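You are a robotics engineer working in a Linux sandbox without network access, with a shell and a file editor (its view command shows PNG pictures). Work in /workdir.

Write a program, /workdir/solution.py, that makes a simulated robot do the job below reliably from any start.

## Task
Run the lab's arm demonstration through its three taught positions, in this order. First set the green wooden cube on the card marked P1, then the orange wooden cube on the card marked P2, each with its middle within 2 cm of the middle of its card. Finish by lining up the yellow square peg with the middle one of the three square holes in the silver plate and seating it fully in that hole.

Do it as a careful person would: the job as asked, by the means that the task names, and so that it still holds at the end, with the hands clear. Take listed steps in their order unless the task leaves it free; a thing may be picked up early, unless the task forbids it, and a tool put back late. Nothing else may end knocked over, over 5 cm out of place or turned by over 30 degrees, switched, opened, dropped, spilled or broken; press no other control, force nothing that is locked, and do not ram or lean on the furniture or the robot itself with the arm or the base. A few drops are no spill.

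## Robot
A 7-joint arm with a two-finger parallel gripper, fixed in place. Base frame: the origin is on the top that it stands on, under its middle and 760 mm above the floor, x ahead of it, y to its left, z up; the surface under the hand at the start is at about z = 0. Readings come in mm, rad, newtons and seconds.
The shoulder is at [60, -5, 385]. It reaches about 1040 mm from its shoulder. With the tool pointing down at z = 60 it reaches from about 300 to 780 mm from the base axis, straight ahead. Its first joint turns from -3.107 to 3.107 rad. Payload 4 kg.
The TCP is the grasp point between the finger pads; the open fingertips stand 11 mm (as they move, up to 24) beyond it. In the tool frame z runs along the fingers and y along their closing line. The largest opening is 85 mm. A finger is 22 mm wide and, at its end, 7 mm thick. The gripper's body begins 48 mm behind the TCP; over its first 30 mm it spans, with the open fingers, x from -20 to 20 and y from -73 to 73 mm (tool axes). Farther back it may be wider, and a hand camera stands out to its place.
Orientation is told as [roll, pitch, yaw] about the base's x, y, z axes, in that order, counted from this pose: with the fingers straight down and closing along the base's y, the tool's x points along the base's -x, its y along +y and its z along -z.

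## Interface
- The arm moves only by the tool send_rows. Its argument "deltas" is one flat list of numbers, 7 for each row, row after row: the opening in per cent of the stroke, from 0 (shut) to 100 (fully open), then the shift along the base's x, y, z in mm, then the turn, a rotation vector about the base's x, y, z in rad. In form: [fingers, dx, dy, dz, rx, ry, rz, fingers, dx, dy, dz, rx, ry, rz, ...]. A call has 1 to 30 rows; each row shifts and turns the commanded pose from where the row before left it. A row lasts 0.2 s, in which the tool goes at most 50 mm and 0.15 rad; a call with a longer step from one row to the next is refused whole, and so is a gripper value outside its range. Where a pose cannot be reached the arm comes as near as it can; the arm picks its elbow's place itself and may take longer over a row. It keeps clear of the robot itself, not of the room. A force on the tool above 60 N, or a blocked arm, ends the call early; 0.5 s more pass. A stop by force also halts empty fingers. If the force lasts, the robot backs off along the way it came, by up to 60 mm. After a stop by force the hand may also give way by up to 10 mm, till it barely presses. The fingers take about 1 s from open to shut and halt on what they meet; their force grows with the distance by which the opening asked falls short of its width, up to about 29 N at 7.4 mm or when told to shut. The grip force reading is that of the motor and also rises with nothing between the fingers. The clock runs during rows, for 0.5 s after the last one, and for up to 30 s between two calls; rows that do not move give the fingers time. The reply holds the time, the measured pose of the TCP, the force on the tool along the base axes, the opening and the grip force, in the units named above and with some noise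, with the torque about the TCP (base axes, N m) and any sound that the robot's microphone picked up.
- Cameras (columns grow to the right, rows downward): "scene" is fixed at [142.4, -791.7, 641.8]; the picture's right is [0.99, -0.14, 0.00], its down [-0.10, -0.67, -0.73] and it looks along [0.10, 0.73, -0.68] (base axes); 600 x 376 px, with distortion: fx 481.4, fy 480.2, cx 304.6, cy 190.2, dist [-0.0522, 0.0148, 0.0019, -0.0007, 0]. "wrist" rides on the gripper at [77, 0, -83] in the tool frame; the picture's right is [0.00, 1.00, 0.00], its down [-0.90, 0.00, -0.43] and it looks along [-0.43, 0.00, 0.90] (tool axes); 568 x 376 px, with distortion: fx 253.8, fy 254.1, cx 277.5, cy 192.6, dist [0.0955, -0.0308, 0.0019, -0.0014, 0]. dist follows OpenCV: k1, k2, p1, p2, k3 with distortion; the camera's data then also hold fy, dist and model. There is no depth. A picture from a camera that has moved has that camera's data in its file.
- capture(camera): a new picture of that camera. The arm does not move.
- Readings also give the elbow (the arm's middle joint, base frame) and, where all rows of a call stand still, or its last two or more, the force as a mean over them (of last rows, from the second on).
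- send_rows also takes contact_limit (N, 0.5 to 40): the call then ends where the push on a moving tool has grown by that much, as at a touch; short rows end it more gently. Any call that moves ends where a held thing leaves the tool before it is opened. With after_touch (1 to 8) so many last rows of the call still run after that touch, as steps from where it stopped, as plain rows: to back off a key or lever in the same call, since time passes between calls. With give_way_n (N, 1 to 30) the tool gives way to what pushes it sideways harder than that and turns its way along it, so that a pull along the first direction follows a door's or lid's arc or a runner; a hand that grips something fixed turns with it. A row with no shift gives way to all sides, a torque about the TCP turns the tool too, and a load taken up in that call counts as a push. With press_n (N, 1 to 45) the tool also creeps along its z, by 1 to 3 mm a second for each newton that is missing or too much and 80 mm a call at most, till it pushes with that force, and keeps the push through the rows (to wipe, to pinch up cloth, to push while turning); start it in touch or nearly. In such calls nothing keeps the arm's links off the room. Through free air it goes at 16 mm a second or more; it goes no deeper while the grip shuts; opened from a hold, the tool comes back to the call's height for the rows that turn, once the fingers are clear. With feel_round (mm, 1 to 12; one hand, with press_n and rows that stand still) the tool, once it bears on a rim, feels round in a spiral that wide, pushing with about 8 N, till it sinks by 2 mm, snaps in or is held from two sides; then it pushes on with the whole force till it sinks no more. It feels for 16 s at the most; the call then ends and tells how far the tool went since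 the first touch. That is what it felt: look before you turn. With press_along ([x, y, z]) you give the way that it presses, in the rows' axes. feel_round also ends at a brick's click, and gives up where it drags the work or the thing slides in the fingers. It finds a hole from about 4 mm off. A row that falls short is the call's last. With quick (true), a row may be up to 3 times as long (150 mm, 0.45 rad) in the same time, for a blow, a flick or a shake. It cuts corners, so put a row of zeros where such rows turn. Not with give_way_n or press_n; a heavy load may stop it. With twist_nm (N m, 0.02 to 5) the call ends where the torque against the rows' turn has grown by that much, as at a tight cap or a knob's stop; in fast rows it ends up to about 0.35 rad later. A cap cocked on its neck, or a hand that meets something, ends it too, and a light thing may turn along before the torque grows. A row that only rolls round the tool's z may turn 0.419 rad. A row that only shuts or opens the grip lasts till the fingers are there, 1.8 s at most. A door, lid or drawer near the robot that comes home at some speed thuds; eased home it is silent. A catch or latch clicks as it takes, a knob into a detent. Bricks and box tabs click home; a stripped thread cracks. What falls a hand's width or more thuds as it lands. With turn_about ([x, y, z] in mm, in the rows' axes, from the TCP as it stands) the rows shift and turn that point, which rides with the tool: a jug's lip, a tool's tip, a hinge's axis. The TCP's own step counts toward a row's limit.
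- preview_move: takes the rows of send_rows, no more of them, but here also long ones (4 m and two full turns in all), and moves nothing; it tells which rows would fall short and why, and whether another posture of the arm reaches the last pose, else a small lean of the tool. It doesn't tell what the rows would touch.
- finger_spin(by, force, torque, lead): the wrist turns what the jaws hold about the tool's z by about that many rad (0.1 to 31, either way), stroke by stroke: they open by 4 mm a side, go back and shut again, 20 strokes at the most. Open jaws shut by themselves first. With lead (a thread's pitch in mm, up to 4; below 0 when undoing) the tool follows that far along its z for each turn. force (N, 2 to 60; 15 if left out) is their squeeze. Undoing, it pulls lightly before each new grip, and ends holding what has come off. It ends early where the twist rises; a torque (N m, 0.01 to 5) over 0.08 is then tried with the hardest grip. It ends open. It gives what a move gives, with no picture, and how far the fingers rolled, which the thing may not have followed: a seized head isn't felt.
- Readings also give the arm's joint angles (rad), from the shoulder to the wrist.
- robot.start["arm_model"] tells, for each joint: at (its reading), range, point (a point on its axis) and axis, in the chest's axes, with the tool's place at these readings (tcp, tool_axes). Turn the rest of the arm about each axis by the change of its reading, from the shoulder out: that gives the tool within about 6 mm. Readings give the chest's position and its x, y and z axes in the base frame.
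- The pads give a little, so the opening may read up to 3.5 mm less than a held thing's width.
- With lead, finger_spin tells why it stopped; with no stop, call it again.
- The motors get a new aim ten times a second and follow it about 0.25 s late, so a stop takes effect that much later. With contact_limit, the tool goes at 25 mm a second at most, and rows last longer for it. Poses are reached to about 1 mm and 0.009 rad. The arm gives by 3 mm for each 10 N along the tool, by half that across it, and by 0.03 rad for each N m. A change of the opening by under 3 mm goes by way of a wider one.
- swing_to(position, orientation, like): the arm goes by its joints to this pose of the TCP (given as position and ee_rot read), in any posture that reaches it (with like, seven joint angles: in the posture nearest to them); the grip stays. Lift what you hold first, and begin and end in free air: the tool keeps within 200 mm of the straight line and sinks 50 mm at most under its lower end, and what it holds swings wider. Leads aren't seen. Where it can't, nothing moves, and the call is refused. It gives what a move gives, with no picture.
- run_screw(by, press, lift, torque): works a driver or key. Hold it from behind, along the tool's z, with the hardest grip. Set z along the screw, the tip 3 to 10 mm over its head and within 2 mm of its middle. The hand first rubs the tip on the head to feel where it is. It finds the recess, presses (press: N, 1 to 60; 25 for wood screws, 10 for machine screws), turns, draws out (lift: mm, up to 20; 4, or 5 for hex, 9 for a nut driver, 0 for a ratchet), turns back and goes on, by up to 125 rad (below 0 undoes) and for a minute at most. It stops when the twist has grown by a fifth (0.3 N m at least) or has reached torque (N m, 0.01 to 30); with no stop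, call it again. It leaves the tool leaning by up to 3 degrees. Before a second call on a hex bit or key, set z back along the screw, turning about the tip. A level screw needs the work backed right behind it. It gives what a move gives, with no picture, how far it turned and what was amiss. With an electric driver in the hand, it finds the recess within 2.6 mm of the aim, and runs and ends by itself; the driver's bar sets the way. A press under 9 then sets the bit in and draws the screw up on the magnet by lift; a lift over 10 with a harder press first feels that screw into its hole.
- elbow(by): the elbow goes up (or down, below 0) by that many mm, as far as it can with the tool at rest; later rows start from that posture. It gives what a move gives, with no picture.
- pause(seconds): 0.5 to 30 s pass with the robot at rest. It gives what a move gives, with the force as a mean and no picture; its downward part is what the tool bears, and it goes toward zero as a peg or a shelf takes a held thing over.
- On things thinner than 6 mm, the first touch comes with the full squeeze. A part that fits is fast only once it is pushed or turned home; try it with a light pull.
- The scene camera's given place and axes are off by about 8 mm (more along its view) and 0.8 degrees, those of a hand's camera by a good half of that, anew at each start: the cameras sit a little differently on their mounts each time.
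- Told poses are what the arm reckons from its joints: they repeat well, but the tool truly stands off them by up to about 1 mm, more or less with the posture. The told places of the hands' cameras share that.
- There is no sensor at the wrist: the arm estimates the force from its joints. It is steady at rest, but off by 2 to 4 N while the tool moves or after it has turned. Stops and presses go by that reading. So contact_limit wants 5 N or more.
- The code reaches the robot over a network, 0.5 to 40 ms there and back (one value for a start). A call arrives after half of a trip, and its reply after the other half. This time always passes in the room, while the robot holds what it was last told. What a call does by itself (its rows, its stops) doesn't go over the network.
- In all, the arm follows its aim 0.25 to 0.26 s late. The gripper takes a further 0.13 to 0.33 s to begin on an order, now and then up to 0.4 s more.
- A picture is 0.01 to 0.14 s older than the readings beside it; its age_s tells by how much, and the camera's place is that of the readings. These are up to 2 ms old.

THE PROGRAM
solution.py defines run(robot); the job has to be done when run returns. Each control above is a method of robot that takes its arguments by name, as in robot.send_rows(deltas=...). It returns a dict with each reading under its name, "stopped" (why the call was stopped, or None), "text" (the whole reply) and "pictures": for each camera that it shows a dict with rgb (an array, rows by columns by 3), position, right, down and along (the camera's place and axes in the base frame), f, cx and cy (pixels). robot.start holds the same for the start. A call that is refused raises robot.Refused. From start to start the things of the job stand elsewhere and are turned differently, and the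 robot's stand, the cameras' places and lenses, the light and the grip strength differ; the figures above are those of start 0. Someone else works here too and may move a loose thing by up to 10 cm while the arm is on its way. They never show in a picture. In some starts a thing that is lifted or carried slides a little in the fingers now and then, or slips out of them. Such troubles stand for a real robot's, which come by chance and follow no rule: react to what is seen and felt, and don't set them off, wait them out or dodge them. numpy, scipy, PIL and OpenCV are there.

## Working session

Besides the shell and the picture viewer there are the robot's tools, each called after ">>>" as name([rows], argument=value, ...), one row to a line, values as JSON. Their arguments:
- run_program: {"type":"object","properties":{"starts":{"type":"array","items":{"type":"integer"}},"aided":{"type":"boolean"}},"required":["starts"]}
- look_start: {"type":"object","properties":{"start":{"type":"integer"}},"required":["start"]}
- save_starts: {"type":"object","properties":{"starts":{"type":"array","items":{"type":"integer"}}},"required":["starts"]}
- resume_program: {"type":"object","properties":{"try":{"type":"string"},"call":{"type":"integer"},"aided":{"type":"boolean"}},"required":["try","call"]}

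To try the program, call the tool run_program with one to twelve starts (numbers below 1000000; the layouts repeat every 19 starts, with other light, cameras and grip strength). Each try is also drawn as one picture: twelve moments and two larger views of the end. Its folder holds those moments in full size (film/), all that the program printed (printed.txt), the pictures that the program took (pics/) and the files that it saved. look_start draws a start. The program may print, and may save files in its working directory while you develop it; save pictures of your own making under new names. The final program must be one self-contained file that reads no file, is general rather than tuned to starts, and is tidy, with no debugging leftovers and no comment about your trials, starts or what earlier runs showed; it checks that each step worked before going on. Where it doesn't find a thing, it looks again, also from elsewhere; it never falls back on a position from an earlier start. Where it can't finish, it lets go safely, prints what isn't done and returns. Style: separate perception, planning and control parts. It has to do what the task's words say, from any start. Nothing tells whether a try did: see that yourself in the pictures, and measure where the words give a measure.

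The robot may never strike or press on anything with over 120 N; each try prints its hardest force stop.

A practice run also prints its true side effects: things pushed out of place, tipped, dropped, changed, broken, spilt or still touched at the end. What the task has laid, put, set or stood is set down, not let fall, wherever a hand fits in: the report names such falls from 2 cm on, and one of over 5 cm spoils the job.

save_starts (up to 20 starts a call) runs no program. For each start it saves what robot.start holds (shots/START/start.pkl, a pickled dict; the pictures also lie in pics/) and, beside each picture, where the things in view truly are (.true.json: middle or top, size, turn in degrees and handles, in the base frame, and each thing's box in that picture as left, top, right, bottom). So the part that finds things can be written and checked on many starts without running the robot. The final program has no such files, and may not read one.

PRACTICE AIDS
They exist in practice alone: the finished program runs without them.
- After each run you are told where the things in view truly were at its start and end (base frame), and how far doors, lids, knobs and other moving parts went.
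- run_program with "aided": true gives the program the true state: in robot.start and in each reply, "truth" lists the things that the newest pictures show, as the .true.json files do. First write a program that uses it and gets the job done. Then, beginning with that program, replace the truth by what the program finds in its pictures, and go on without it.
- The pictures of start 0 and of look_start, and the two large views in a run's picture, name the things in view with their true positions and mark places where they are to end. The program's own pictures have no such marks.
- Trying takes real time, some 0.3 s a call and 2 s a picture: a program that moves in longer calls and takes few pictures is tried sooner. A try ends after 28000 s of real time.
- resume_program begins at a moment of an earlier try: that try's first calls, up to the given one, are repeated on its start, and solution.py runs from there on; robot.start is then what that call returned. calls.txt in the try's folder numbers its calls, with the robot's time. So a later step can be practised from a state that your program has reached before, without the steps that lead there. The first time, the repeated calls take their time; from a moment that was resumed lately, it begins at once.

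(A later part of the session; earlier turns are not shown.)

```bash
cd /workdir; cat src/p2_perception.py
```

```text
# ---------------------------------------------------------------------------------------------
# Perception
# ---------------------------------------------------------------------------------------------

class View:
    """A picture with its camera model. The mount is the camera's offset from its told place:
    a shift and a rotation vector, both in the camera's own axes."""

    def __init__(self, picture, mount=np.zeros(6)):
        self.picture = picture
        told = np.array([picture["right"], picture["down"], picture["along"]], float)
        self.position = np.array(picture["position"], float) + mount[:3] @ told
        self.axes = Rotation.from_rotvec(mount[3:]).as_matrix() @ told
        self.focal = np.array([picture["f"], picture.get("fy", picture["f"])])
        self.middle = np.array([picture["cx"], picture["cy"]])
        self.distortion = np.array(picture.get("dist", np.zeros(5)), float)
        self.shape = picture["rgb"].shape[:2]

    @cached_property
    def rgb(self):
        """The picture, scaled so that the grey table is about 1 in each channel."""
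        image = cv2.GaussianBlur(self.picture["rgb"].astype(np.float32), (0, 0), 0.6)
        pixels = image[::4, ::4].reshape(-1, 3) + 1
        pixels = pixels[pixels.mean(axis=1) >= np.percentile(pixels.mean(axis=1), 45)]
        brightness = pixels.mean(axis=1, keepdims=True)
        return image / (np.median(pixels / brightness, axis=0) * np.median(brightness))

    @cached_property
    def hsv(self):
        return cv2.cvtColor(self.rgb, cv2.COLOR_RGB2HSV)

    @cached_property
    def grey(self):
        return self.rgb.mean(axis=2)

    @cached_property
    def coloured(self):
        return (self.hsv[..., 1] > 0.28) & (self.hsv[..., 2] > 0.15)

    @cached_property
    def covered(self):
        """Pixels of dark or coloured things, any of which may hide a part of a block."""
        return cv2.dilate((self.coloured | (self.grey < 0.42)).astype(np.uint8), np.ones((3, 3))) > 0

    @cached_property
    def bare(self):
        """Pixels that are surely of the table or of something else that is light and grey."""
        return ~self.covered & (self.hsv[..., 1] < 0.16)

    def pinhole(self, points):
        """Where the points fall in an ideal picture of focal length 1."""
        local = (points - self.position) @ self.axes.T
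        return local[..., :2] / np.maximum(local[..., 2:], 1e-3)

    def project(self, points):
        x, y = np.moveaxis(np.clip(self.pinhole(points), -1.6, 1.6), -1, 0)
        k1, k2, p1, p2, k3 = self.distortion
        r2 = x * x + y * y
        gain = 1 + r2 * (k1 + r2 * (k2 + r2 * k3))
        bent = np.stack([x * gain + 2 * p1 * x * y + p2 * (r2 + 2 * x * x),
                         y * gain + p1 * (r2 + 2 * y * y) + 2 * p2 * x * y], axis=-1)
        return bent * self.focal + self.middle

    def undistort(self, pixels):
        bent = (np.reshape(pixels, (-1, 1, 2)) - self.middle) / self.focal
        return cv2.undistortPoints(bent, np.eye(3), self.distortion).reshape(-1, 2)

    def on_plane(self, pixels, z):
        """Where the pixels' rays meet the level plane at this height (far away, if they never do)."""
        ideal = self.undistort(pixels)
        rays = np.c_[ideal, np.ones(len(ideal))] @ self.axes
        return self.position + rays * (z - self.position[2]) / np.minimum(rays[:, 2:], -1e-3)

    def pixel_size(self, point):
        return float(np.linalg.norm(point - self.position) / self.focal[0])

    def sample(self, image, pixels):
        """The image at these pixels; NaN outside it."""
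        return cv2.remap(image, pixels.astype(np.float32), None, cv2.INTER_LINEAR, borderValue=(np.nan,) * 3)

    def from_above(self, spot, z, xs, ys):
        """The grey picture as it falls on a level grid at spot = (x, y, yaw); rows follow ys."""
        x, y = np.meshgrid(xs, ys)
        points = (spot[0], spot[1], z) + x[..., None] * level(spot[2]) + y[..., None] * level(spot[2] + np.pi / 2)
        return self.sample(self.grey, self.project(points))

    def silhouette(self, box):
        """The mask of a box in this picture, and its whole area in pixels."""
        hull = cv2.convexHull(self.project(box.corners).astype(np.float32))
        mask = np.zeros(self.shape, np.uint8)
        cv2.fillConvexPoly(mask, np.round(hull * 16).astype(np.int32), 1, shift=4)
        return mask > 0, max(cv2.contourArea(hull), 1.0)


def grid(half, step):
    return np.arange(-round(half / step), round(half / step) + 1) * step


# Blocks: a box of the known size is fitted to the outline of each patch of the block's colour.

@dataclass(frozen=True, eq=False)
class Sighting:
    box: Box
    misfit: float  # between the patch's outline and the box's, in pixels
    shown: float  # the part of the box's silhouette that has the block's colour
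    doubt: float  # how far off the box may be


class Patch:
    """A connected area of one colour, with its outline to a fraction of a pixel. The outline is
    free where it is surely the block's own edge; it is all free if nothing is in front."""

    def __init__(self, view, mask, hue, in_front):
        self.view, self.mask = view, mask
        contours, _ = cv2.findContours(mask.astype(np.uint8), cv2.RETR_EXTERNAL, cv2.CHAIN_APPROX_NONE)
        contour = max(contours, key=len)[:, 0].astype(float)
        along = ndimage.gaussian_filter1d(contour, 2, axis=0, order=1, mode="wrap")
        outward = along[:, ::-1] * (-1, 1) / np.maximum(np.linalg.norm(along, axis=1, keepdims=True), 1e-6)
        steps = np.arange(-3, 4.6, 0.5)
        pixels = contour[:, None] + steps[:, None] * outward[:, None]
        tint = np.cos(np.radians(hue - np.array([0, 120, 240])))
        profile = np.nan_to_num(view.sample(view.rgb, pixels)) @ tint
        inside, outside = profile[:, :3].mean(axis=1), profile[:, -3:].mean(axis=1)
        share = (profile - outside[:, None]) / np.maximum(inside - outside, 1e-3)[:, None]
        edge = steps[0] + 0.15 + 0.5 * np.clip(2 * share - 0.5, 0, 1).sum(axis=1)
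        beyond = view.sample(view.covered.astype(np.float32), pixels[:, -2:])
        self.free = (beyond < (1.5 if in_front else 0.5)).all(axis=1) & (outside < 0.4 * inside)
        self.outline = view.undistort(contour + np.where(self.free, edge, 0)[:, None] * outward)

    def middle(self, z):
        """Where the patch's middle lies if it is at this height."""
        return self.view.on_plane(np.argwhere(self.mask).mean(axis=0)[::-1], z)[0]

    def misses(self, box):
        """How far each outline point lies outside the box's silhouette, in pixels. Where the
        block may go on behind something else, lying inside is no miss."""
        corners = self.view.pinhole(box.grown(-EDGE_ROUNDING).corners)
        order = cv2.convexHull(corners.astype(np.float32), returnPoints=False)[:, 0]
        hull = corners[order]
        sides = np.roll(hull, -1, axis=0) - hull
        lengths = np.maximum(np.linalg.norm(sides, axis=1), 1e-9)
        offsets = self.outline[:, None] - hull
        across = (offsets[..., 0] * sides[:, 1] - offsets[..., 1] * sides[:, 0]) / lengths
        along = np.clip((offsets * sides).sum(axis=2) / lengths ** 2, 0, 1)
        outside = np.linalg.norm(offsets - along[..., None] * sides, axis=2).min(axis=1)
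        depth = (box.centre - self.view.position) @ self.view.axes[2]
        beyond = np.where(across.max(axis=1) > 0, outside, across.max(axis=1)) - EDGE_ROUNDING / max(depth, 1)
        beyond *= self.view.focal[0]
        return np.where(self.free, beyond, np.maximum(beyond, 0))

    def fit(self, make_box, guesses, scales, pull=0.02):
        """The best box among those that make_box gives, searched for from each guess."""
        def solve(guess):
            return least_squares(lambda x: np.r_[self.misses(make_box(guess + x * scales)), pull * x],
                                 np.zeros(len(guess)), loss="soft_l1", f_scale=0.5, ftol=1e-4, max_nfev=30)
        guess, best = min(((guess, solve(guess)) for guess in guesses), key=lambda pair: pair[1].cost)
        return make_box(guess + best.x * scales)

    def judge(self, box):
        """The sighting of this box, or None if the patch does not look like it."""
        silhouette, area = self.view.silhouette(box)
        shown = min((silhouette & self.mask).sum() / area, 1.0)
        bare = (silhouette & self.view.bare).sum() / area
        misses = np.abs(self.misses(box))
        if shown < 0.3 or bare > 0.2 or self.free.mean() < 0.25:
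            return None
        misfit = float(max(np.percentile(misses[self.free], 75), np.percentile(misses, 90) / 2))
        pixel = self.view.pixel_size(box.centre)
        if misfit > max(0.8, 1.0 / pixel):
            return None
        return Sighting(box, misfit, shown, pixel * (0.5 + misfit) / (shown * self.free.mean()) ** 2)


def find_patches(view, name, in_front=False):
    low, high = BLOCKS[name][0]
    hue, reach = (high + low) / 2, (high - low) / 2
    mask = view.coloured & (np.abs(wrap(view.hsv[..., 0] - hue, 360)) < reach)
    if mask.any():
        # Colour that a block casts on the dark pads is paler than its own.
        saturation, value = view.hsv[..., 1], view.hsv[..., 2]
        mask &= (saturation > 0.8 * np.median(saturation[mask])) | (value > 0.36)
    mask = cv2.morphologyEx(mask.astype(np.uint8), cv2.MORPH_OPEN, np.ones((3, 3)))
    count, labels, stats, _ = cv2.connectedComponentsWithStats(mask)
    areas = stats[:, cv2.CC_STAT_AREA]
    return [Patch(view, labels == label, hue, in_front) for label in range(1, count) if areas[label] >= 60]


def holes(plate):
    """The spot (x, y, yaw) and the width of each of the plate's holes."""
    return [(plate + along * level(plate[2]), width) for along, width in PLATE_HOLES]


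def outside_plate(point, plate):
    """How far a point lies outside the plate's outline; below 0 inside it."""
    local = (np.r_[point[:2] - plate[:2], 0] @ about_z(plate[2]))[:2]
    return float((np.abs(local) - np.array(PLATE_SIZE[:2]) / 2).max())


def fit_resting(patch, stance, floor, plate):
    """The sighting of a block of this size that rests on the table or on top of the plate, or None."""
    middle = patch.middle(floor + stance[2] / 2)
    filled = patch.mask.sum() * patch.view.pixel_size(middle) ** 2 / (min(stance) * max(stance))
    if np.hypot(*middle[:2]) > 1000 or not 0.3 < filled < 8 or (floor and outside_plate(middle, plate) > 20):
        return None
    yaws = np.arange(0, np.pi / 2 if stance[0] == stance[1] else np.pi, np.pi / 6)
    box = patch.fit(lambda spot: Box.resting(spot, stance, floor),
                    [np.r_[middle[:2], yaw] for yaw in yaws], np.array([1, 1, 0.03]))
    return patch.judge(box) if (outside_plate(box.centre, plate) < 2) == (floor > 0) else None


def fit_in_hole(patch, size, hole, width):
    """The sighting of a peg that stands in this hole at any depth, or None."""
    rim, play = PLATE_SIZE[2] - 1, width - size[0]
    if not 0 < play < 10 or flat_distance(patch.middle(rim + 30), hole) > 35:
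        return None
    part = patch.fit(lambda x: Box.resting(hole + x[:3], (*size[:2], x[3] - rim), rim),
                     [np.array([0, 0, 0, size[2] + 10.0])], np.array([0.2, 0.2, 0.004, 0]) * play + (0, 0, 0, 1), 0.05)
    sighting = patch.judge(part)
    if not sighting or flat_distance(part.centre, hole) > 4 + play or not -4 < part.top - size[2] - HOLE_FLOOR < 20:
        return None
    return replace(sighting, box=Box.resting((*part.centre[:2], part.yaw), size, part.top - size[2]))


def find_block(view, name, plate):
    """All sightings of a block that stands or lies on the table or the plate, or stands in a hole."""
    size = BLOCKS[name][1]
    sightings = []
    for patch in find_patches(view, name):
        options = [(fit_resting(patch, stance, floor, plate), (1 if stance == size else 1.6) * (1.4 if floor else 1))
                   for stance in {size, size[::-1]} for floor in (0, PLATE_SIZE[2])]
        options += [(fit_in_hole(patch, size, *hole), 1) for hole in holes(plate)]
        rated = [(handicap * option.misfit / option.shown, option) for option, handicap in options if option]
        if rated:
            sightings.append(min(rated, key=lambda pair: pair[0])[1])
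    return sightings


def find_held(view, name, position, axes, hold):
    """A block's box in the tool frame, starting from the expected one, or None if it does not show.
    The pads keep it square to them, and a very small tilt is taken for an error of the picture."""
    def make_box(x):
        return Box(hold.centre + x[:3], about_z(x[4]) @ about_y(x[3]) @ hold.axes, hold.half).carried_by(position, axes)

    expected, _ = view.silhouette(make_box(np.zeros(5)))
    patches = [patch for patch in find_patches(view, name, in_front=True) if (patch.mask & expected).any()]
    if not patches:
        return None
    patch = max(patches, key=lambda patch: (patch.mask & expected).sum())
    guesses = [np.array([0, 0, slide, tilt, 0.0]) for slide in (0, 16) for tilt in (0, -0.25, 0.25, -0.55, 0.55)]
    box = patch.fit(make_box, guesses, np.array([1, 1, 1, 0.02, 0.01]), 0.05).seen_from(position, axes)
    if np.median(np.abs(patch.misses(box.carried_by(position, axes))[patch.free])) > 0.7:
        return None
    if abs(Rotation.from_matrix(box.axes @ hold.axes.T).as_rotvec()[1]) < 0.04:
        box = patch.fit(make_box, guesses[::5], np.array([1, 1, 1, 0, 0]), 0.05).seen_from(position, axes)
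    return replace(box, axes=squared_by_pads(box.axes))


def squared_by_pads(axes):
    """A block's axes in the tool frame once the flat pads have turned it square to them."""
    side = axes[:, np.abs(axes[1]).argmax()]
    return Rotation.from_rotvec(np.cross(side * np.sign(side[1]), (0, 1, 0))).as_matrix() @ axes


def looks_bare(view, box, part):
    """Whether at least this part of a box's place shows nothing dark or coloured."""
    silhouette, area = view.silhouette(box)
    return (silhouette & view.bare).sum() > part * max(area, silhouette.sum())


# Fixtures: the cards and the plate are found by their dark markings, seen from above.

def markings(image, step):
    """How much darker than its surroundings each point of a view from above is."""
    valid = ~np.isnan(image)
    image = np.log(np.where(valid, image, 0.0) + 0.1).astype(np.float32)
    width = int(12 / step) // 2 * 2 + 1
    dark = cv2.morphologyEx(image, cv2.MORPH_BLACKHAT, np.ones((width, width), np.uint8))
    return np.minimum(dark, 0.8) * valid


@lru_cache(maxsize=None)
def pattern(name, yaw, step, any_way_round):
    """The markings of a fixture as they should look from above, and the area that they lie in."""
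    half = 100 if name == PLATE else 50
    fine = 0.5
    axis = grid(half, step)
    canvas = np.zeros((2, len(grid(axis[-1], fine)), len(grid(axis[-1], fine))), np.float32)

    def place(points):
        return np.round((np.array(points) @ about_z(yaw)[:2, :2].T + axis[-1]) / fine).astype(np.int32)

    def draw(points, width, weight, closed=False):
        cv2.polylines(canvas[0], [place(points)], closed, weight, int(width / fine))

    if name == PLATE:
        for along, width in PLATE_HOLES:
            cv2.fillConvexPoly(canvas[0], place(QUADRANTS * width / 2 + (along, 0)), 0.15)
            draw(QUADRANTS * (width / 2 - 2) + (along, 0), 4, 0.35, closed=True)
        for screw in QUADRANTS * PLATE_SCREWS[:2]:
            draw([screw, screw], 8, 1.0)
        cv2.fillConvexPoly(canvas[1], place(QUADRANTS * PLATE_SIZE[:2] / 2), 1.0)
    else:
        draw(QUADRANTS * CARD_FRAME, 2.5, 0.8, closed=True)
        for stroke in CARD_STROKES[name]:
            draw(stroke, 3.5, 1.0)
        cv2.fillConvexPoly(canvas[1], place(QUADRANTS * (CARD_FRAME + 3.5)), 1.0)
    picks = np.round((axis + axis[-1]) / fine).astype(int)
    ink, area = (cv2.GaussianBlur(layer, (0, 0), 0.7 * step / fine)[np.ix_(picks, picks)] for layer in canvas)
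    area = (area > 0.5).astype(np.float32)
    if any_way_round:
        ink = sum(np.rot90(ink, k) for k in range(0, 4, 2 if name == PLATE else 1))
    ink = (ink - ink[area > 0].mean()) * area
    return ink / np.linalg.norm(ink), area


def correlate(marks, ink, area):
    """The correlation of a pattern with the markings, for each place of its middle."""
    total, squares = (cv2.filter2D(layer, -1, area) for layer in (marks, marks ** 2))
    spread = np.maximum(squares - total ** 2 / area.sum(), 0) + area.sum() * 0.02 ** 2
    return cv2.filter2D(marks, -1, ink) / np.sqrt(spread)


def match_map(view, name, around, reach, yaws, step, any_way_round=False):
    """For each place within reach of a point: its (x, y), the fixture's best score there, and that yaw."""
    axis = grid(reach + (100 if name == PLATE else 50), step)
    image = view.from_above((*around[:2], 0), PLATE_SIZE[2] if name == PLATE else 0, axis, axis)
    marks = cv2.GaussianBlur(markings(image, step), (0, 0), 0.7)
    inside = np.abs(axis) <= reach
    patterns = [pattern(name, round(float(wrap(yaw)), 3), step, any_way_round) for yaw in yaws]
    scores = np.array([correlate(marks, *pair)[np.ix_(inside, inside)].ravel() for pair in patterns])
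    places = np.stack(np.meshgrid(axis[inside], axis[inside]), axis=-1).reshape(-1, 2) + around[:2]
    return places, scores.max(axis=0), np.asarray(yaws)[scores.argmax(axis=0)]


def find_fixtures(view, names, around, reach):
    """The spots (x, y, yaw) of those of these look-alike fixtures that show within reach of a point."""
    period, least = (np.pi, 0.45) if names == (PLATE,) else (np.pi / 2, 0.65)
    places, scores, yaws = match_map(view, names[0], around, reach, np.arange(0, period, np.pi / 36), 2.5, True)
    found = {}
    for _ in range(len(names) + 1):
        best = scores.argmax()
        if scores[best] < least / 2:
            break
        turns = (yaws[best] + np.arange(0, 6, period)[:, None] + np.radians([-3, -1, 1, 3])).ravel()
        readings = []
        for name in names:
            near, score, yaw = match_map(view, name, places[best], 4, turns, 1.0)
            readings.append((score.max(), name, np.r_[near[score.argmax()], yaw[score.argmax()]]))
        score, name, spot = max(readings, key=lambda reading: reading[0])
        if score > found.get(name, (least,))[0]:
            found[name] = score, spot
        scores[np.linalg.norm(places - places[best], axis=1) < 55] = 0
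    return {name: spot for name, (_, spot) in found.items()}


def locate_screw(view, guess, reach):
    """The middle of the dark round screw head near a point, or None."""
    axis = grid(reach, 0.5)
    image = view.from_above((*guess[:2], 0), guess[2], axis, axis)
    if np.isnan(image).any():
        return None
    darkness = ndimage.gaussian_filter(image, 12) - ndimage.gaussian_filter(image, 4)
    row, column = np.unravel_index(darkness.argmax(), image.shape)
    middle = guess + (axis[column], axis[row], 0)
    axis = grid(7, 0.25)
    x, y = np.meshgrid(axis, axis)
    radius = np.hypot(x, y)
    for _ in range(2):
        image = view.from_above((*middle[:2], 0), middle[2], axis, axis)
        ring, head = image[(radius > 6) & (radius < 7)], np.median(image[radius < 2])
        light = np.median(ring)
        if not (head < 0.65 * light and ring.std() < 0.15 * light):
            return None
        weight = np.clip(2 - 3 * (image - head) / (light - head), 0, 1) * (radius < 6)
        middle = middle + np.array([(x * weight).sum(), (y * weight).sum(), 0]) / weight.sum()
    return middle


def locate_frame(view, spot, reach):
    """The four corners of a card's dark frame near this spot, or None."""
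    across, along = CARD_FRAME + grid(reach, 0.25), np.linspace(-24, 24, 13)
    sides = []
    for yaw in spot[2] + np.arange(4) * np.pi / 2:
        image = view.from_above((*spot[:2], yaw), 0, across, along)
        if np.isnan(image).any():
            return None
        ridge = ndimage.gaussian_filter1d(image, 4, axis=1, order=2)
        weight = np.clip(ridge - 0.6 * ridge.max(axis=1, keepdims=True), 0, None) + 1e-12
        offsets = weight @ across / weight.sum(axis=1)
        slope, offset = np.polyfit(along, offsets, 1)
        if np.std(offsets - slope * along - offset) > 0.5 or abs(slope) > 0.1:
            return None
        sides.append(np.r_[(level(yaw) - slope * level(yaw + np.pi / 2))[:2], offset])
    pairs = [np.array([sides[k], sides[(k + 1) % 4]]) for k in range(4)]
    return np.array([np.r_[spot[:2] + np.linalg.solve(pair[:, :2], pair[:, 2]), 0] for pair in pairs])


def landmarks(name, spot):
    return rectangle(spot, *(PLATE_SCREWS if name == PLATE else (CARD_FRAME, CARD_FRAME, 0)))


def sight_landmarks(view, name, spot, reach):
    """The pixels of a fixture's four landmarks near this spot; NaN for those that do not show."""
    if name == PLATE:
        points = [locate_screw(view, screw, reach + 4) for screw in landmarks(name, spot)]
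    else:
        points = locate_frame(view, spot, reach)
        points = [None] * 4 if points is None else points
    return np.array([(np.nan, np.nan) if point is None else view.project(point) for point in points])


def adjust(sights, mount, spots, free_spots=True):
    """The camera mount and the fixtures' spots that best explain sights of their landmarks,
    each given as (picture, fixture, pixels)."""
    names = sorted({name for _, name, _ in sights}) if free_spots else []
    usual = np.array([6, 6, 6, 0.01, 0.01, 0.01])

    def unpack(x):
        moved = {name: spots[name] + x[6 + 3 * k:9 + 3 * k] * (1, 1, 0.01) for k, name in enumerate(names)}
        return mount + x[:6] * usual, {**spots, **moved}

    def errors(x):
        new_mount, new_spots = unpack(x)
        misses = [View(picture, new_mount).project(landmarks(name, new_spots[name])) - pixels
                  for picture, name, pixels in sights]
        return np.r_[np.nan_to_num(np.ravel(misses)), 0.2 * new_mount / usual, 1e-3 * x]

    return unpack(least_squares(errors, np.zeros(6 + 3 * len(names)), loss="soft_l1", f_scale=0.3).x)


class Bench:
    """What the pictures have shown so far: the cameras' mounts, the fixtures and the blocks."""

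    def __init__(self):
        self.mounts = {"wrist": np.zeros(6), "scene": np.zeros(6)}
        self.spots = {}
        self.blocks = {}

    def view(self, camera, picture):
        return View(picture, self.mounts[camera])

    def missing_fixtures(self):
        return [name for name in (*CARD_STROKES, PLATE) if name not in self.spots]

    def note_fixtures(self, view, around, reach):
        for names in (tuple(CARD_STROKES), (PLATE,)):
            self.spots.update(find_fixtures(view, names, around, reach))

    def sights(self, camera, pictures, reach):
        sights = [(picture, name, sight_landmarks(self.view(camera, picture), name, spot, reach))
                  for picture in pictures for name, spot in self.spots.items()]
        return [sight for sight in sights if not np.isnan(sight[2]).all()]

    def calibrate_wrist(self, pictures):
        """Find the hand camera's mount and the fixtures' spots together; tells whether enough showed."""
        sights = []
        for reach in (16, 6, 4):
            sights = self.sights("wrist", pictures, reach)
            if sights:
                self.mounts["wrist"], self.spots = adjust(sights, self.mounts["wrist"], self.spots)
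        return len({id(picture) for picture, _, _ in sights}) >= 3 and len(sights) >= 5

    def calibrate_scene(self, picture):
        """Find the scene camera's mount from the fixtures' known spots."""
        told = self.view("scene", picture)
        sights = []
        for names in (tuple(CARD_STROKES), (PLATE,)):
            around = np.mean([self.spots[name] for name in names], axis=0)
            reach = 60 + max(flat_distance(self.spots[name], around) for name in names)
            for name, spot in find_fixtures(told, names, around, reach).items():
                if flat_distance(spot, self.spots[name]) < 60:
                    spot[2] = self.spots[name][2] + wrap(spot[2] - self.spots[name][2], np.pi / 2)
                    sights.append((picture, name, told.project(landmarks(name, spot))))
        if sights:
            self.mounts["scene"], _ = adjust(sights, self.mounts["scene"], self.spots, free_spots=False)

    def remeasure(self, view, name):
        """Correct a fixture's spot from a close picture; tells whether it showed there."""
        pixels = sight_landmarks(view, name, self.spots[name], 4)
        seen = ~np.isnan(pixels[:, 0])
        if seen.sum() < 2:
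            return False
        expected = landmarks(name, self.spots[name])[seen]
        points = view.on_plane(pixels[seen], expected[0, 2])
        a, b = ((p - p.mean(axis=0))[:, :2] @ (1, 1j) for p in (expected, points))
        turn = np.angle(np.vdot(a, b))
        if np.abs(a * np.exp(1j * turn) - b).max() > 1.0:
            return False
        middle = points.mean(axis=0) + about_z(turn) @ (np.r_[self.spots[name][:2], 0] - expected.mean(axis=0))
        self.spots[name] = np.r_[middle[:2], self.spots[name][2] + turn]
        return True

    def note_blocks(self, view, slack=0.0, held=None):
        """Bring the blocks' places up to date, given that this camera may be off by the slack.
        Returns the blocks that it showed."""
        seen = {}
        for name in BLOCKS:
            if name == held:
                continue
            known = self.blocks.get(name)
            options = [replace(option, doubt=option.doubt + slack)
                       for option in find_block(view, name, self.spots[PLATE])]
            near = [option for option in options if known and flat_distance(option.box.centre, known.box.centre) < 45]
            clear = [option for option in options if option.shown > 0.7]
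            if near:
                seen[name] = min(near, key=lambda option: option.doubt)
                moved = flat_distance(seen[name].box.centre, known.box.centre) > 2 * seen[name].doubt + 1
                if moved or seen[name].doubt < 1.3 * known.doubt:
                    self.blocks[name] = seen[name]
            elif clear:
                best = min(clear, key=lambda option: option.doubt)
                if not known or looks_bare(view, known.box, 0.6) or flat_distance(best.box.centre, known.box.centre) < 140:
                    seen[name] = self.blocks[name] = best
        return seen

    def hole(self):
        """The spot (x, y, yaw) of the plate's middle hole."""
        return holes(self.spots[PLATE])[1][0]

    def obstacles(self, but=None):
        boxes = [sighting.box.grown(min(sighting.doubt / 2, 5)) for name, sighting in self.blocks.items() if name != but]
        if PLATE in self.spots:
            x, y, yaw = self.spots[PLATE]
            boxes.append(Box.resting((x, y, yaw), PLATE_SIZE))
            boxes += [Box.spanning(*ranges).carried_by(np.array([x, y, 0]), about_z(yaw)) for ranges in EQUIPMENT]
        return boxes
```

```bash
cd /workdir; cat src/p3_planning.py src/p4_control.py
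```

```text
# ---------------------------------------------------------------------------------------------
# Planning
# ---------------------------------------------------------------------------------------------

STROKE = 85.0
FIRST_AXIS = np.array([60.0, 0.0, 0.0])
SHOULDER = np.array([60.0, 0.0, 385.0])
WRIST_BEHIND_TCP = 310.0
CAMERA_IN_TOOL = np.array([77.0, 0.0, -83.0])
MAST_BEARING = np.radians(125)
MAX_PITCH = np.radians(56)
APPROACH = 85.0
HOVER = 16.0
# The heights over the table at which a load may travel, each with its cost: low is safer, should it slip.
CARRY_HEIGHTS = ((16, 0.0), (30, 0.4), (44, 0.8), (70, 3.5), (100, 4.5), (125, 5.5))

# The robot's own stand: its deck, the pedestal under it, the arm's column and the mast.
STAND = [Box.spanning((-92, 112), (-132, 212), (68, 102)),
         Box.spanning((-100, 100), (-100, 100), (0, 68)),
         Box.spanning((10, 110), (-50, 50), (102, 440)),
         Box.spanning((-95, -15), (125, 205), (102, 1000))]


def fingertip(opening):
    """How far the fingertips stand beyond the TCP."""
    return 24 - 13 * (opening / STROKE) ** 2.4


@lru_cache(maxsize=None)
def hand_parts(opening):
    """The hand as boxes in the tool frame; the first four are the fingers."""
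    tip, side = fingertip(opening), opening / 2
    fingers = [((-11, 11), (side, side + 8), (tip - 8, tip)),
               ((-11, 11), (side, side + 14), (tip - 38, tip - 6))]
    links = [((-14, 14), (side, side + 24), (tip - 44, tip - 38)),
             ((-15, 15), (side, side + 33), (tip - 58, tip - 44)),
             ((-20, 20), (0, 61 + opening / 7), (-95, tip - 58))]
    body = [((-38, 38), (-42, 42), (-350, -95)),
            ((36, 98), (-16, 16), (-122, -92)),
            ((66, 92), (-16, 16), (-92, -82)),
            ((-55, -30), (-21, 21), (-119, -81)),
            ((35, 80), (-49, 49), (-164, -139))]
    pairs = [(x, np.multiply(y, sign), z) for x, y, z in fingers + links for sign in (1, -1)]
    return tuple(Box.spanning(*ranges) for ranges in pairs + body)


def carried(parts, poses):
    """The stack of these tool-frame boxes at each of the poses."""
    centres, axes, halves = stack(parts)
    turns, positions = np.array([pose.axes for pose in poses]), np.array([pose.position for pose in poses])
    return ((positions[:, None] + centres @ turns.transpose(0, 2, 1)).reshape(-1, 3),
            (turns[:, None] @ axes).reshape(-1, 3, 3), np.tile(halves, (len(poses), 1)))


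def clearance(parts, poses, obstacles):
    """The least gap between the parts at any of the poses and the obstacles, up to 60."""
    moving, fixed = carried(parts, poses), stack(obstacles)
    local = np.einsum("nmi,mij->nmj", moving[0][:, None] - fixed[0], fixed[1])
    rough = np.linalg.norm(np.maximum(np.abs(local) - fixed[2], 0), axis=2) - np.linalg.norm(moving[2], axis=1)[:, None]
    least = 60.0
    for index in np.argsort(rough.min(axis=0)):
        close = rough[:, index] < least
        if close.any():
            least = min(least, gaps([field[close] for field in moving], stack([obstacles[index]])).min())
    return least


def lowest(parts, poses):
    centres, axes, halves = carried(parts, poses)
    return float((centres[:, 2] - (np.abs(axes[:, 2]) * halves).sum(axis=1)).min())


def polar(point):
    """A point's distance from the arm's first axis and its bearing, which never passes the mast."""
    x, y = point[:2] - FIRST_AXIS[:2]
    return np.hypot(x, y), wrap(np.arctan2(y, x) - MAST_BEARING + np.pi) + MAST_BEARING - np.pi


def wrist_of(pose):
    return pose.position - WRIST_BEHIND_TCP * pose.axes[:, 2]


def twist_of(pose):
    """Roughly the last joint's angle: 0 when the hand camera looks toward the arm's first axis."""
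    return pose.heading - polar(wrist_of(pose))[1] - np.pi


def posture_cost(pose):
    """How awkward a pose is for the arm; infinite if it is out of reach."""
    wrist = wrist_of(pose)
    stretch, twist = np.linalg.norm(wrist - SHOULDER), abs(twist_of(pose))
    if not 252 < stretch < 715 or polar(wrist)[0] < 170 or twist > np.pi + 0.7:
        return np.inf
    return max(275 - stretch, 0, stretch - 680) / 12 + 0.1 * twist + 1.5 * max(twist - 2.4, 0)


def windings(pose):
    """The same pose with each count of whole turns that the wrist may have."""
    turns = round(twist_of(pose) / (2 * np.pi))
    options = [replace(pose, heading=pose.heading + 2 * np.pi * (k - turns)) for k in (-1, 0, 1)]
    return [option for option in options if posture_cost(option) < np.inf]


def tightness(gap, ample):
    """The cost of passing something at this gap."""
    return np.inf if gap < 1.5 else 6 * max(1 - gap / ample, 0) ** 2 + 8 / gap ** 2


def sweep(path, step=10.0):
    """Poses along a path, close enough together to check it."""
    poses = [path[0]]
    for start, end in zip(path, path[1:]):
        count = int(np.ceil((np.linalg.norm(end.position - start.position) + 100 * start.turn_to(end)) / step))
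        poses += [start.toward(end, (k + 1) / count) for k in range(count)]
    return poses


def cheapest(options, extra_cost, count):
    """The best few of the (cost, option) pairs once a costly further term is added to each."""
    best = []
    for cost, option in sorted(options, key=lambda pair: pair[0]):
        if cost == np.inf or (len(best) == count and cost >= best[-1][0]):
            break
        total = cost + extra_cost(option)
        if total < np.inf:
            best = sorted(best + [(total, option)], key=lambda pair: pair[0])[:count]
    return best


def visit_cost(pose, opening, width, obstacles):
    """The cost of moving the open hand in to a pose and of having it shut to a width there."""
    poses = [pose.backed_off(distance) for distance in np.linspace(0, APPROACH, 7)]
    body = lowest(hand_parts(opening)[4:], [pose])
    if body < 15 or max(map(posture_cost, poses)) == np.inf:
        return np.inf
    gap = min(clearance(hand_parts(opening), poses, obstacles), clearance(hand_parts(width), [pose], obstacles))
    return tightness(gap, 18) + max(70 - lowest(hand_parts(opening)[10:], [pose]), 0) / 15


@dataclass(frozen=True, eq=False)
class Grasp:
    pose: Pose
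    opening: float
    width: float
    hold: Box  # the block in the tool frame


def depth_in_fingers(hold):
    """How far a held block reaches in between the pads."""
    return fingertip(2 * hold.half.min()) - hold.corners[:, 2].min()


def upright_pitches(hold):
    """The pitches at which a held block stands upright."""
    ups = hold.axes.T[hold.half == hold.half.max()]
    pitches = [wrap(np.arctan2(up[0], up[2]), np.pi) for up in ups if abs(up[1]) < 0.5]
    return [pitch for pitch in pitches if abs(pitch) < MAX_PITCH]


def grasp_options(box, obstacles, count=1):
    """The best (cost, grasp) pairs for a block, for each heading and pitch that lets it be set upright."""
    width, height = 2 * box.half.min(), box.top - box.bottom
    results = []
    for quarter, pitch in itertools.product(range(4), np.radians(np.arange(-48, 49, 8))):
        heading = box.yaw + quarter * np.pi / 2
        if box.half[(quarter + 1) % 2] > width / 2:
            continue
        floor = box.bottom + fingertip(width) * np.cos(pitch) + 11 * abs(np.sin(pitch)) + 4
        options = []
        for rise, aside, spare in itertools.product((0, 6), (0, -5, 5), (30, 18, 11)):
            z = max(floor, box.top - 17) + rise
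            pads = max(box.centre[2], z - 4) if height > width else box.centre[2]
            ahead = aside - (z - pads) * np.tan(pitch)
            for pose in windings(Pose(np.r_[box.centre[:2], z] + ahead * level(heading), heading, pitch)):
                hold = box.seen_from(pose.position, pose.axes)
                if upright_pitches(hold) and hold.corners[:, 2].min() > -40:
                    cost = 2.5 * abs(pitch) + rise / 8 + abs(aside) / 6 + 120 / spare ** 2 + posture_cost(pose)
                    options.append((cost, Grasp(pose, width + spare, width, hold)))
        results += cheapest(options, lambda g: visit_cost(g.pose, g.opening, width, obstacles), count)
    return sorted(results, key=lambda pair: pair[0])


@dataclass(frozen=True, eq=False)
class Target:
    """Where a block is to stand: spot = (x, y, yaw), the floor's height and that of the rim round it."""
    spot: np.ndarray
    floor: float = 0.0
    rim: float = 0.0
    square: bool = False  # whether the block has to be lined up with the yaw
    leeway: float = 0.0  # how far from the spot the block may be aimed

    def is_met(self, box):
        return flat_distance(box.centre, self.spot) < self.leeway + 6 and abs(box.bottom - self.floor) < 3

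    def hover(self, pose):
        return pose.shifted((self.rim - self.floor + HOVER) * UP)


def pose_over(target, hold, heading, pitch, shift=(0.0, 0.0)):
    """The tool pose with about this heading that stands the held block on the target."""
    if target.square:
        side = Pose(np.zeros(3), heading, pitch).axes @ hold.axes[:, np.abs(hold.axes[1]).argmax()]
        heading -= wrap(np.arctan2(side[1], side[0]) - target.spot[2], np.pi / 2)
    block = hold.carried_by(np.zeros(3), Pose(np.zeros(3), heading, pitch).axes)
    return Pose(np.r_[target.spot[:2] + shift - block.centre[:2], target.floor - block.bottom], heading, pitch)


def release_options(hold, target, obstacles, heading_now, count=4):
    """The best (cost, grasp) pairs for standing a held block on a target and letting go."""
    width = 2 * hold.half.min()
    shifts = [(0, 0)] + [target.leeway * level(k * np.pi / 4)[:2] for k in range(8) if target.leeway]
    options = []
    pitches = [pitch for pitch in upright_pitches(hold) if abs(pitch) < 0.45 or not target.square]
    for pitch, turn, shift, spare in itertools.product(
            pitches, range(0, 360, 90 if target.square else 15), shifts, (24, 10)):
        for pose in windings(pose_over(target, hold, target.spot[2] + np.radians(turn), pitch, shift)):
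            cost = (posture_cost(pose) + 0.15 * abs(pose.heading - heading_now) + 0.4 * (turn % 90 > 0)
                    + np.hypot(*shift) / 4 + 5 / spare + 1.5 * (target.square and turn % 180 == 0))
            options.append((cost, Grasp(pose, width + spare, width, hold)))

    def extra_cost(release):
        landing = [target.hover(release.pose)] + [release.pose] * (not target.rim)
        return (tightness(clearance([hold], landing, obstacles), 10)
                + visit_cost(release.pose, release.opening, width, obstacles))

    return cheapest(options, extra_cost, count)


def arc(start, end, bulge):
    """Poses that lead round the arm's first axis from one pose to another, bulging outward."""
    (r0, a0), (r1, a1) = polar(start.position), polar(end.position)
    poses = [start]
    for part in np.arange(1, 7) / 7:
        ground = FIRST_AXIS + (r0 + part * (r1 - r0) + bulge * np.sin(np.pi * part)) * level(a0 + part * (a1 - a0))
        pose = start.toward(end, part)
        poses.append(replace(pose, position=ground + pose.position[2] * UP))
    return poses + [end]


def travel_levels(start, goal, hold):
    """The heights at which a way may begin and end, as (cost, first, last). The empty hand travels
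    above everything; a load goes as low as is clear."""
    if hold:
        ground = goal.position[2] - lowest([hold], sweep([start.at_height(goal.position[2]), goal], 30))
        return [(cost, ground + height, ground + height) for height, cost in CARRY_HEIGHTS
                if ground + height > goal.position[2] - 2]
    first, last = max(start.position[2], 150), max(goal.position[2], 150)
    high = max(first, last)
    return [(0, first, last), (1, high, high), (2, high + 50, high + 50)]


def route_options(start, goal, opening, obstacles, hold=None, count=2):
    """The best (cost, path) pairs that rise from one pose, travel and sink to another."""
    parts = hand_parts(opening) + ((hold,) if hold else ())
    leads = [(0, [start])]
    if abs(start.pitch) > 0.1:
        # A leaning hand may have to draw back from under something before it can rise.
        lifted = start.shifted(max(8 - lowest(parts, [start]), 0) * UP)
        leads.append((0.45, [start, lifted, lifted.shifted(-45 * np.sign(start.pitch) * level(start.heading))]))
    options = [(cost + more + abs(bulge) / 100, (lead, arc(lead[-1].at_height(first), goal.at_height(last), bulge)))
               for (cost, first, last), (more, lead), bulge
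               in itertools.product(travel_levels(start, goal, hold), leads, (0, 40, -40, 85, -85, 140))]
    at_ends = min(clearance(parts, [start], obstacles) - 0.5, 1.5)

    def extra_cost(option):
        lead, travel = option
        ends = sweep(lead + travel[:1]) + sweep([travel[-1], goal])
        poses = sweep(travel)
        if max(map(posture_cost, ends + poses)) == np.inf or clearance(parts, ends, obstacles) < at_ends:
            return np.inf
        return tightness(clearance(parts, poses, obstacles), 22 if hold else 40)

    return [(cost, lead + travel + [goal]) for cost, (lead, travel) in cheapest(options, extra_cost, count)]


def viewpoints(point, distance, twist, obstacles, count=4):
    """The best poses from which the hand camera sees a point, with the wrist twisted about so."""
    options = []
    for turn, pitch, aim in itertools.product((0, -0.4, 0.4, -0.8, 0.8), np.arange(-3, 4) * 0.2, (0.25, 0.1, 0.42)):
        heading = polar(point)[1] + np.pi + twist + turn
        axes = Pose(point, heading, pitch).axes
        camera = point - distance * axes @ (-np.sin(aim), 0, np.cos(aim))
        pose = Pose(camera - axes @ CAMERA_IN_TOOL, heading, pitch)
        options.append((abs(turn) + 2 * abs(pitch) + 2 * abs(aim - 0.25) + posture_cost(pose), pose))

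    def extra_cost(pose):
        height = lowest(hand_parts(STROKE), [pose])
        return tightness(min(clearance(hand_parts(STROKE), [pose], obstacles), height - 70), 30)

    return [pose for _, pose in cheapest(options, extra_cost, count)]


def free_spots(near, obstacles):
    """Roomy spots on the table where the upright hand can reach, those near a point first."""
    points = [np.r_[near[:2], 0] + radius * level(angle)
              for radius, count in ((0, 1), (45, 8), (90, 12), (140, 12), (200, 16))
              for angle in np.arange(count) * 2 * np.pi / count]
    points = [point for point in points if 250 < polar(point)[0] < 560]
    room = gaps(stack([Box.resting(point, (40, 40, 150)) for point in points]), stack(obstacles)).min(axis=1)
    costs = [tightness(gap - 15, 45) + flat_distance(point, near) / 100 for point, gap in zip(points, room)]
    return [points[index] for index in np.argsort(costs) if costs[index] < np.inf]


def is_near(pose, other):
    return np.linalg.norm(pose.position - other.position) < 25 and pose.turn_to(other) < 0.22


def carry_plans(start, hold, target, obstacles):
    """Ways to bring a held block over a target, best first, as (path, release)."""
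    plans = []
    for cost, release in release_options(hold, target, obstacles, start.heading):
        hover = target.hover(release.pose)
        above = hover.at_height(max(hover.position[2], start.position[2]))
        if is_near(start.at_height(above.position[2]), above):
            plans.append((cost - 1, [start.at_height(above.position[2]), above], release))
        else:
            plans += [(cost + more, path[:-1], release)
                      for more, path in route_options(start, hover, release.width, obstacles, hold)]
    return [plan[1:] for plan in sorted(plans, key=lambda plan: plan[0])]


def first_leg(path):
    """The first part of a path: up to the end of its lift, or else a stretch of about a hand's length."""
    poses = sweep(path)[1:]
    top = max(pose.position[2] for pose in poses)
    if top > path[0].position[2] + 8:
        return poses[:next(k for k, pose in enumerate(poses) if pose.position[2] > top - 0.5) + 1]
    return poses if len(poses) < 22 else poses[:16]


def pick_plans(start, box, targets, obstacles, failed):
    """Ways to come to a block with a grasp that also suits one of the targets, best first, as
    (path to the stand-off pose, grasp, the way on to the target). Grasps like failed ones come last."""
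    def likeness(pose, other):
        return flat_distance(pose.position, other.position) < 25 and abs(wrap(pose.heading - other.heading, np.pi)) < 0.4

    grasps = [(cost + 0.1 * start.turn_to(grasp.pose) + 0.7 * (not is_near(start, grasp.pose.backed_off(APPROACH)))
               + 3 * sum(likeness(grasp.pose, other) for other in failed), grasp)
              for cost, grasp in grasp_options(box, obstacles)]
    for target in targets:
        def release_cost(grasp):
            options = release_options(grasp.hold, target, obstacles, grasp.pose.heading, 1)
            return options[0][0] if options else np.inf

        for _, grasp in cheapest(grasps, release_cost, 12):
            stand_off = grasp.pose.backed_off(APPROACH)
            routes = [(0, [stand_off])] if is_near(start, stand_off) else route_options(
                start, stand_off, STROKE, obstacles + [box], count=1)
            for _, path in routes:
                for onward, release in carry_plans(grasp.pose, grasp.hold, target, obstacles)[:2]:
                    yield path, grasp, onward + [release.pose]

# ---------------------------------------------------------------------------------------------
# Control
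# ---------------------------------------------------------------------------------------------

ROW_TIME = 0.2


class Trouble(Exception):
    """A step did not go as planned."""


class Arm:
    """The robot's controls, in terms of poses and paths."""

    def __init__(self, robot):
        self.robot = robot
        self.reading = robot.start
        self.opening = min(robot.start["grip_width"], STROKE)
        self.load = None  # the width of the block in the fingers
        self.heading = 0.0
        self.heading = self.pose.heading
        self.heading -= 2 * np.pi * round((twist_of(self.pose) - self.reading["joint angles"][6]) / (2 * np.pi))

    @property
    def position(self):
        return np.array(self.reading["position"], float)

    @property
    def axes(self):
        return Rotation.from_euler("xyz", self.reading["ee_rot"]).as_matrix() @ TOOL_DOWN

    @property
    def pose(self):
        _, pitch, yaw = self.reading["ee_rot"]
        return Pose(self.position, self.heading + wrap(yaw - self.heading), -pitch)

    def rows(self, poses):
        """The rows that lead from the tool's present pose through the poses."""
        rows, position, axes = [], self.position, self.axes
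        for pose in poses:
            turn = Rotation.from_matrix(pose.axes @ axes.T).as_rotvec()
            rows.append([100 * self.opening / STROKE, *(pose.position - position), *turn])
            position, axes = pose.position, pose.axes
        return rows

    def send(self, rows, **options):
        try:
            self.reading = self.robot.send_rows(deltas=[float(value) for row in rows for value in row], **options)
        except self.robot.Refused as refusal:
            raise Trouble(f"a move was refused: {refusal}") from refusal
        return self.reading["stopped"]

    def still(self, count):
        return [[100 * self.opening / STROKE, 0, 0, 0, 0, 0, 0]] * count

    def can_follow(self, path):
        poses = [pose for before, pose in zip([self.pose] + path, path)
                 if np.linalg.norm(pose.position - before.position) + 100 * before.turn_to(pose) > 1]
        deltas = [float(value) for row in self.rows(poses) for value in row]
        try:
            return not poses or "every row is in reach" in self.robot.preview_move(deltas=deltas)["text"]
        except self.robot.Refused:
            return False

    def follow(self, path, speed=170.0, **options):
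        """Move along a path, easing in and out. Returns why the robot stopped early, or None."""
        poses = timed([self.pose] + list(path), speed)
        while poses:
            batch, poses = poses[:29], poses[29:]
            stopped = self.send(self.rows(batch) + self.still(not poses), **options)
            self.heading = min(batch, key=lambda pose: np.linalg.norm(pose.position - self.position)
                               + 100 * abs(wrap(pose.heading - self.reading["ee_rot"][2]))).heading
            if self.load and not self.holds():
                raise Trouble("the block has left the fingers")
            if stopped:
                return stopped
        return None

    def move(self, path, speed=170.0, **options):
        """Move along a path that is meant to be free, and check the arrival."""
        for way in (path, path[-1:]):
            stopped = self.follow(way, speed, **options)
            if stopped:
                raise Trouble(f"the arm was stopped: {stopped}")
            miss = np.linalg.norm(self.position - path[-1].position) + 100 * self.pose.turn_to(path[-1])
            if miss < 6:
                return
            if miss > 25:
                break
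        raise Trouble("the arm fell short of its pose")

    def open_to(self, opening):
        self.load = None
        if abs(opening - self.opening) > 1:
            self.opening = opening
            self.send(self.still(3))

    def grip(self, width):
        self.opening, self.load = 0.0, width
        self.send(self.still(3))
        if not self.holds():
            raise Trouble(f"the fingers shut to {self.reading['grip_width']} mm, not on the block")

    def holds(self):
        return self.load is not None and self.load - 5 < self.reading["grip_width"] < self.load + 2

    def press_down(self, force, rows, **options):
        self.send(self.still(rows), press_n=force, press_along=[0, 0, -1], **options)

    def raise_elbow(self):
        if abs(self.reading["joint angles"][2]) > 0.5:
            with suppress(self.robot.Refused):
                self.reading = self.robot.elbow(by=150)

    def capture(self, camera):
        return self.robot.capture(camera=camera)["pictures"][camera]


def timed(path, speed):
    """The poses at each row's end along a path, slowing down at its ends and at its corners."""
    poses = sweep(path, 2.0)
    steps = np.array([np.r_[b.position - a.position, 260 * (b.heading - a.heading), 260 * (b.pitch - a.pitch)]
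                      for a, b in zip(poses, poses[1:])]).reshape(-1, 5)
    lengths = np.maximum(np.linalg.norm(steps, axis=1), 1e-9)
    distance = np.r_[0, np.cumsum(lengths)]
    ways = steps / lengths[:, None]
    corners = np.r_[0, distance[1:-1][(ways[1:] * ways[:-1]).sum(axis=1) < 0.7], distance[-1]]
    to_corner = np.abs((distance[1:] - lengths / 2)[:, None] - corners).min(axis=1)
    times = np.r_[0, np.cumsum(lengths / np.minimum(speed, np.sqrt(2 * 220 * to_corner + 10 ** 2)))]
    count = max(int(np.ceil(times[-1] / ROW_TIME)), 1)
    marks = np.interp(np.arange(1, count + 1) / count * times[-1], times, np.arange(len(poses)))
    return [poses[int(mark)].toward(poses[min(int(mark) + 1, len(poses) - 1)], mark % 1) for mark in marks]
```

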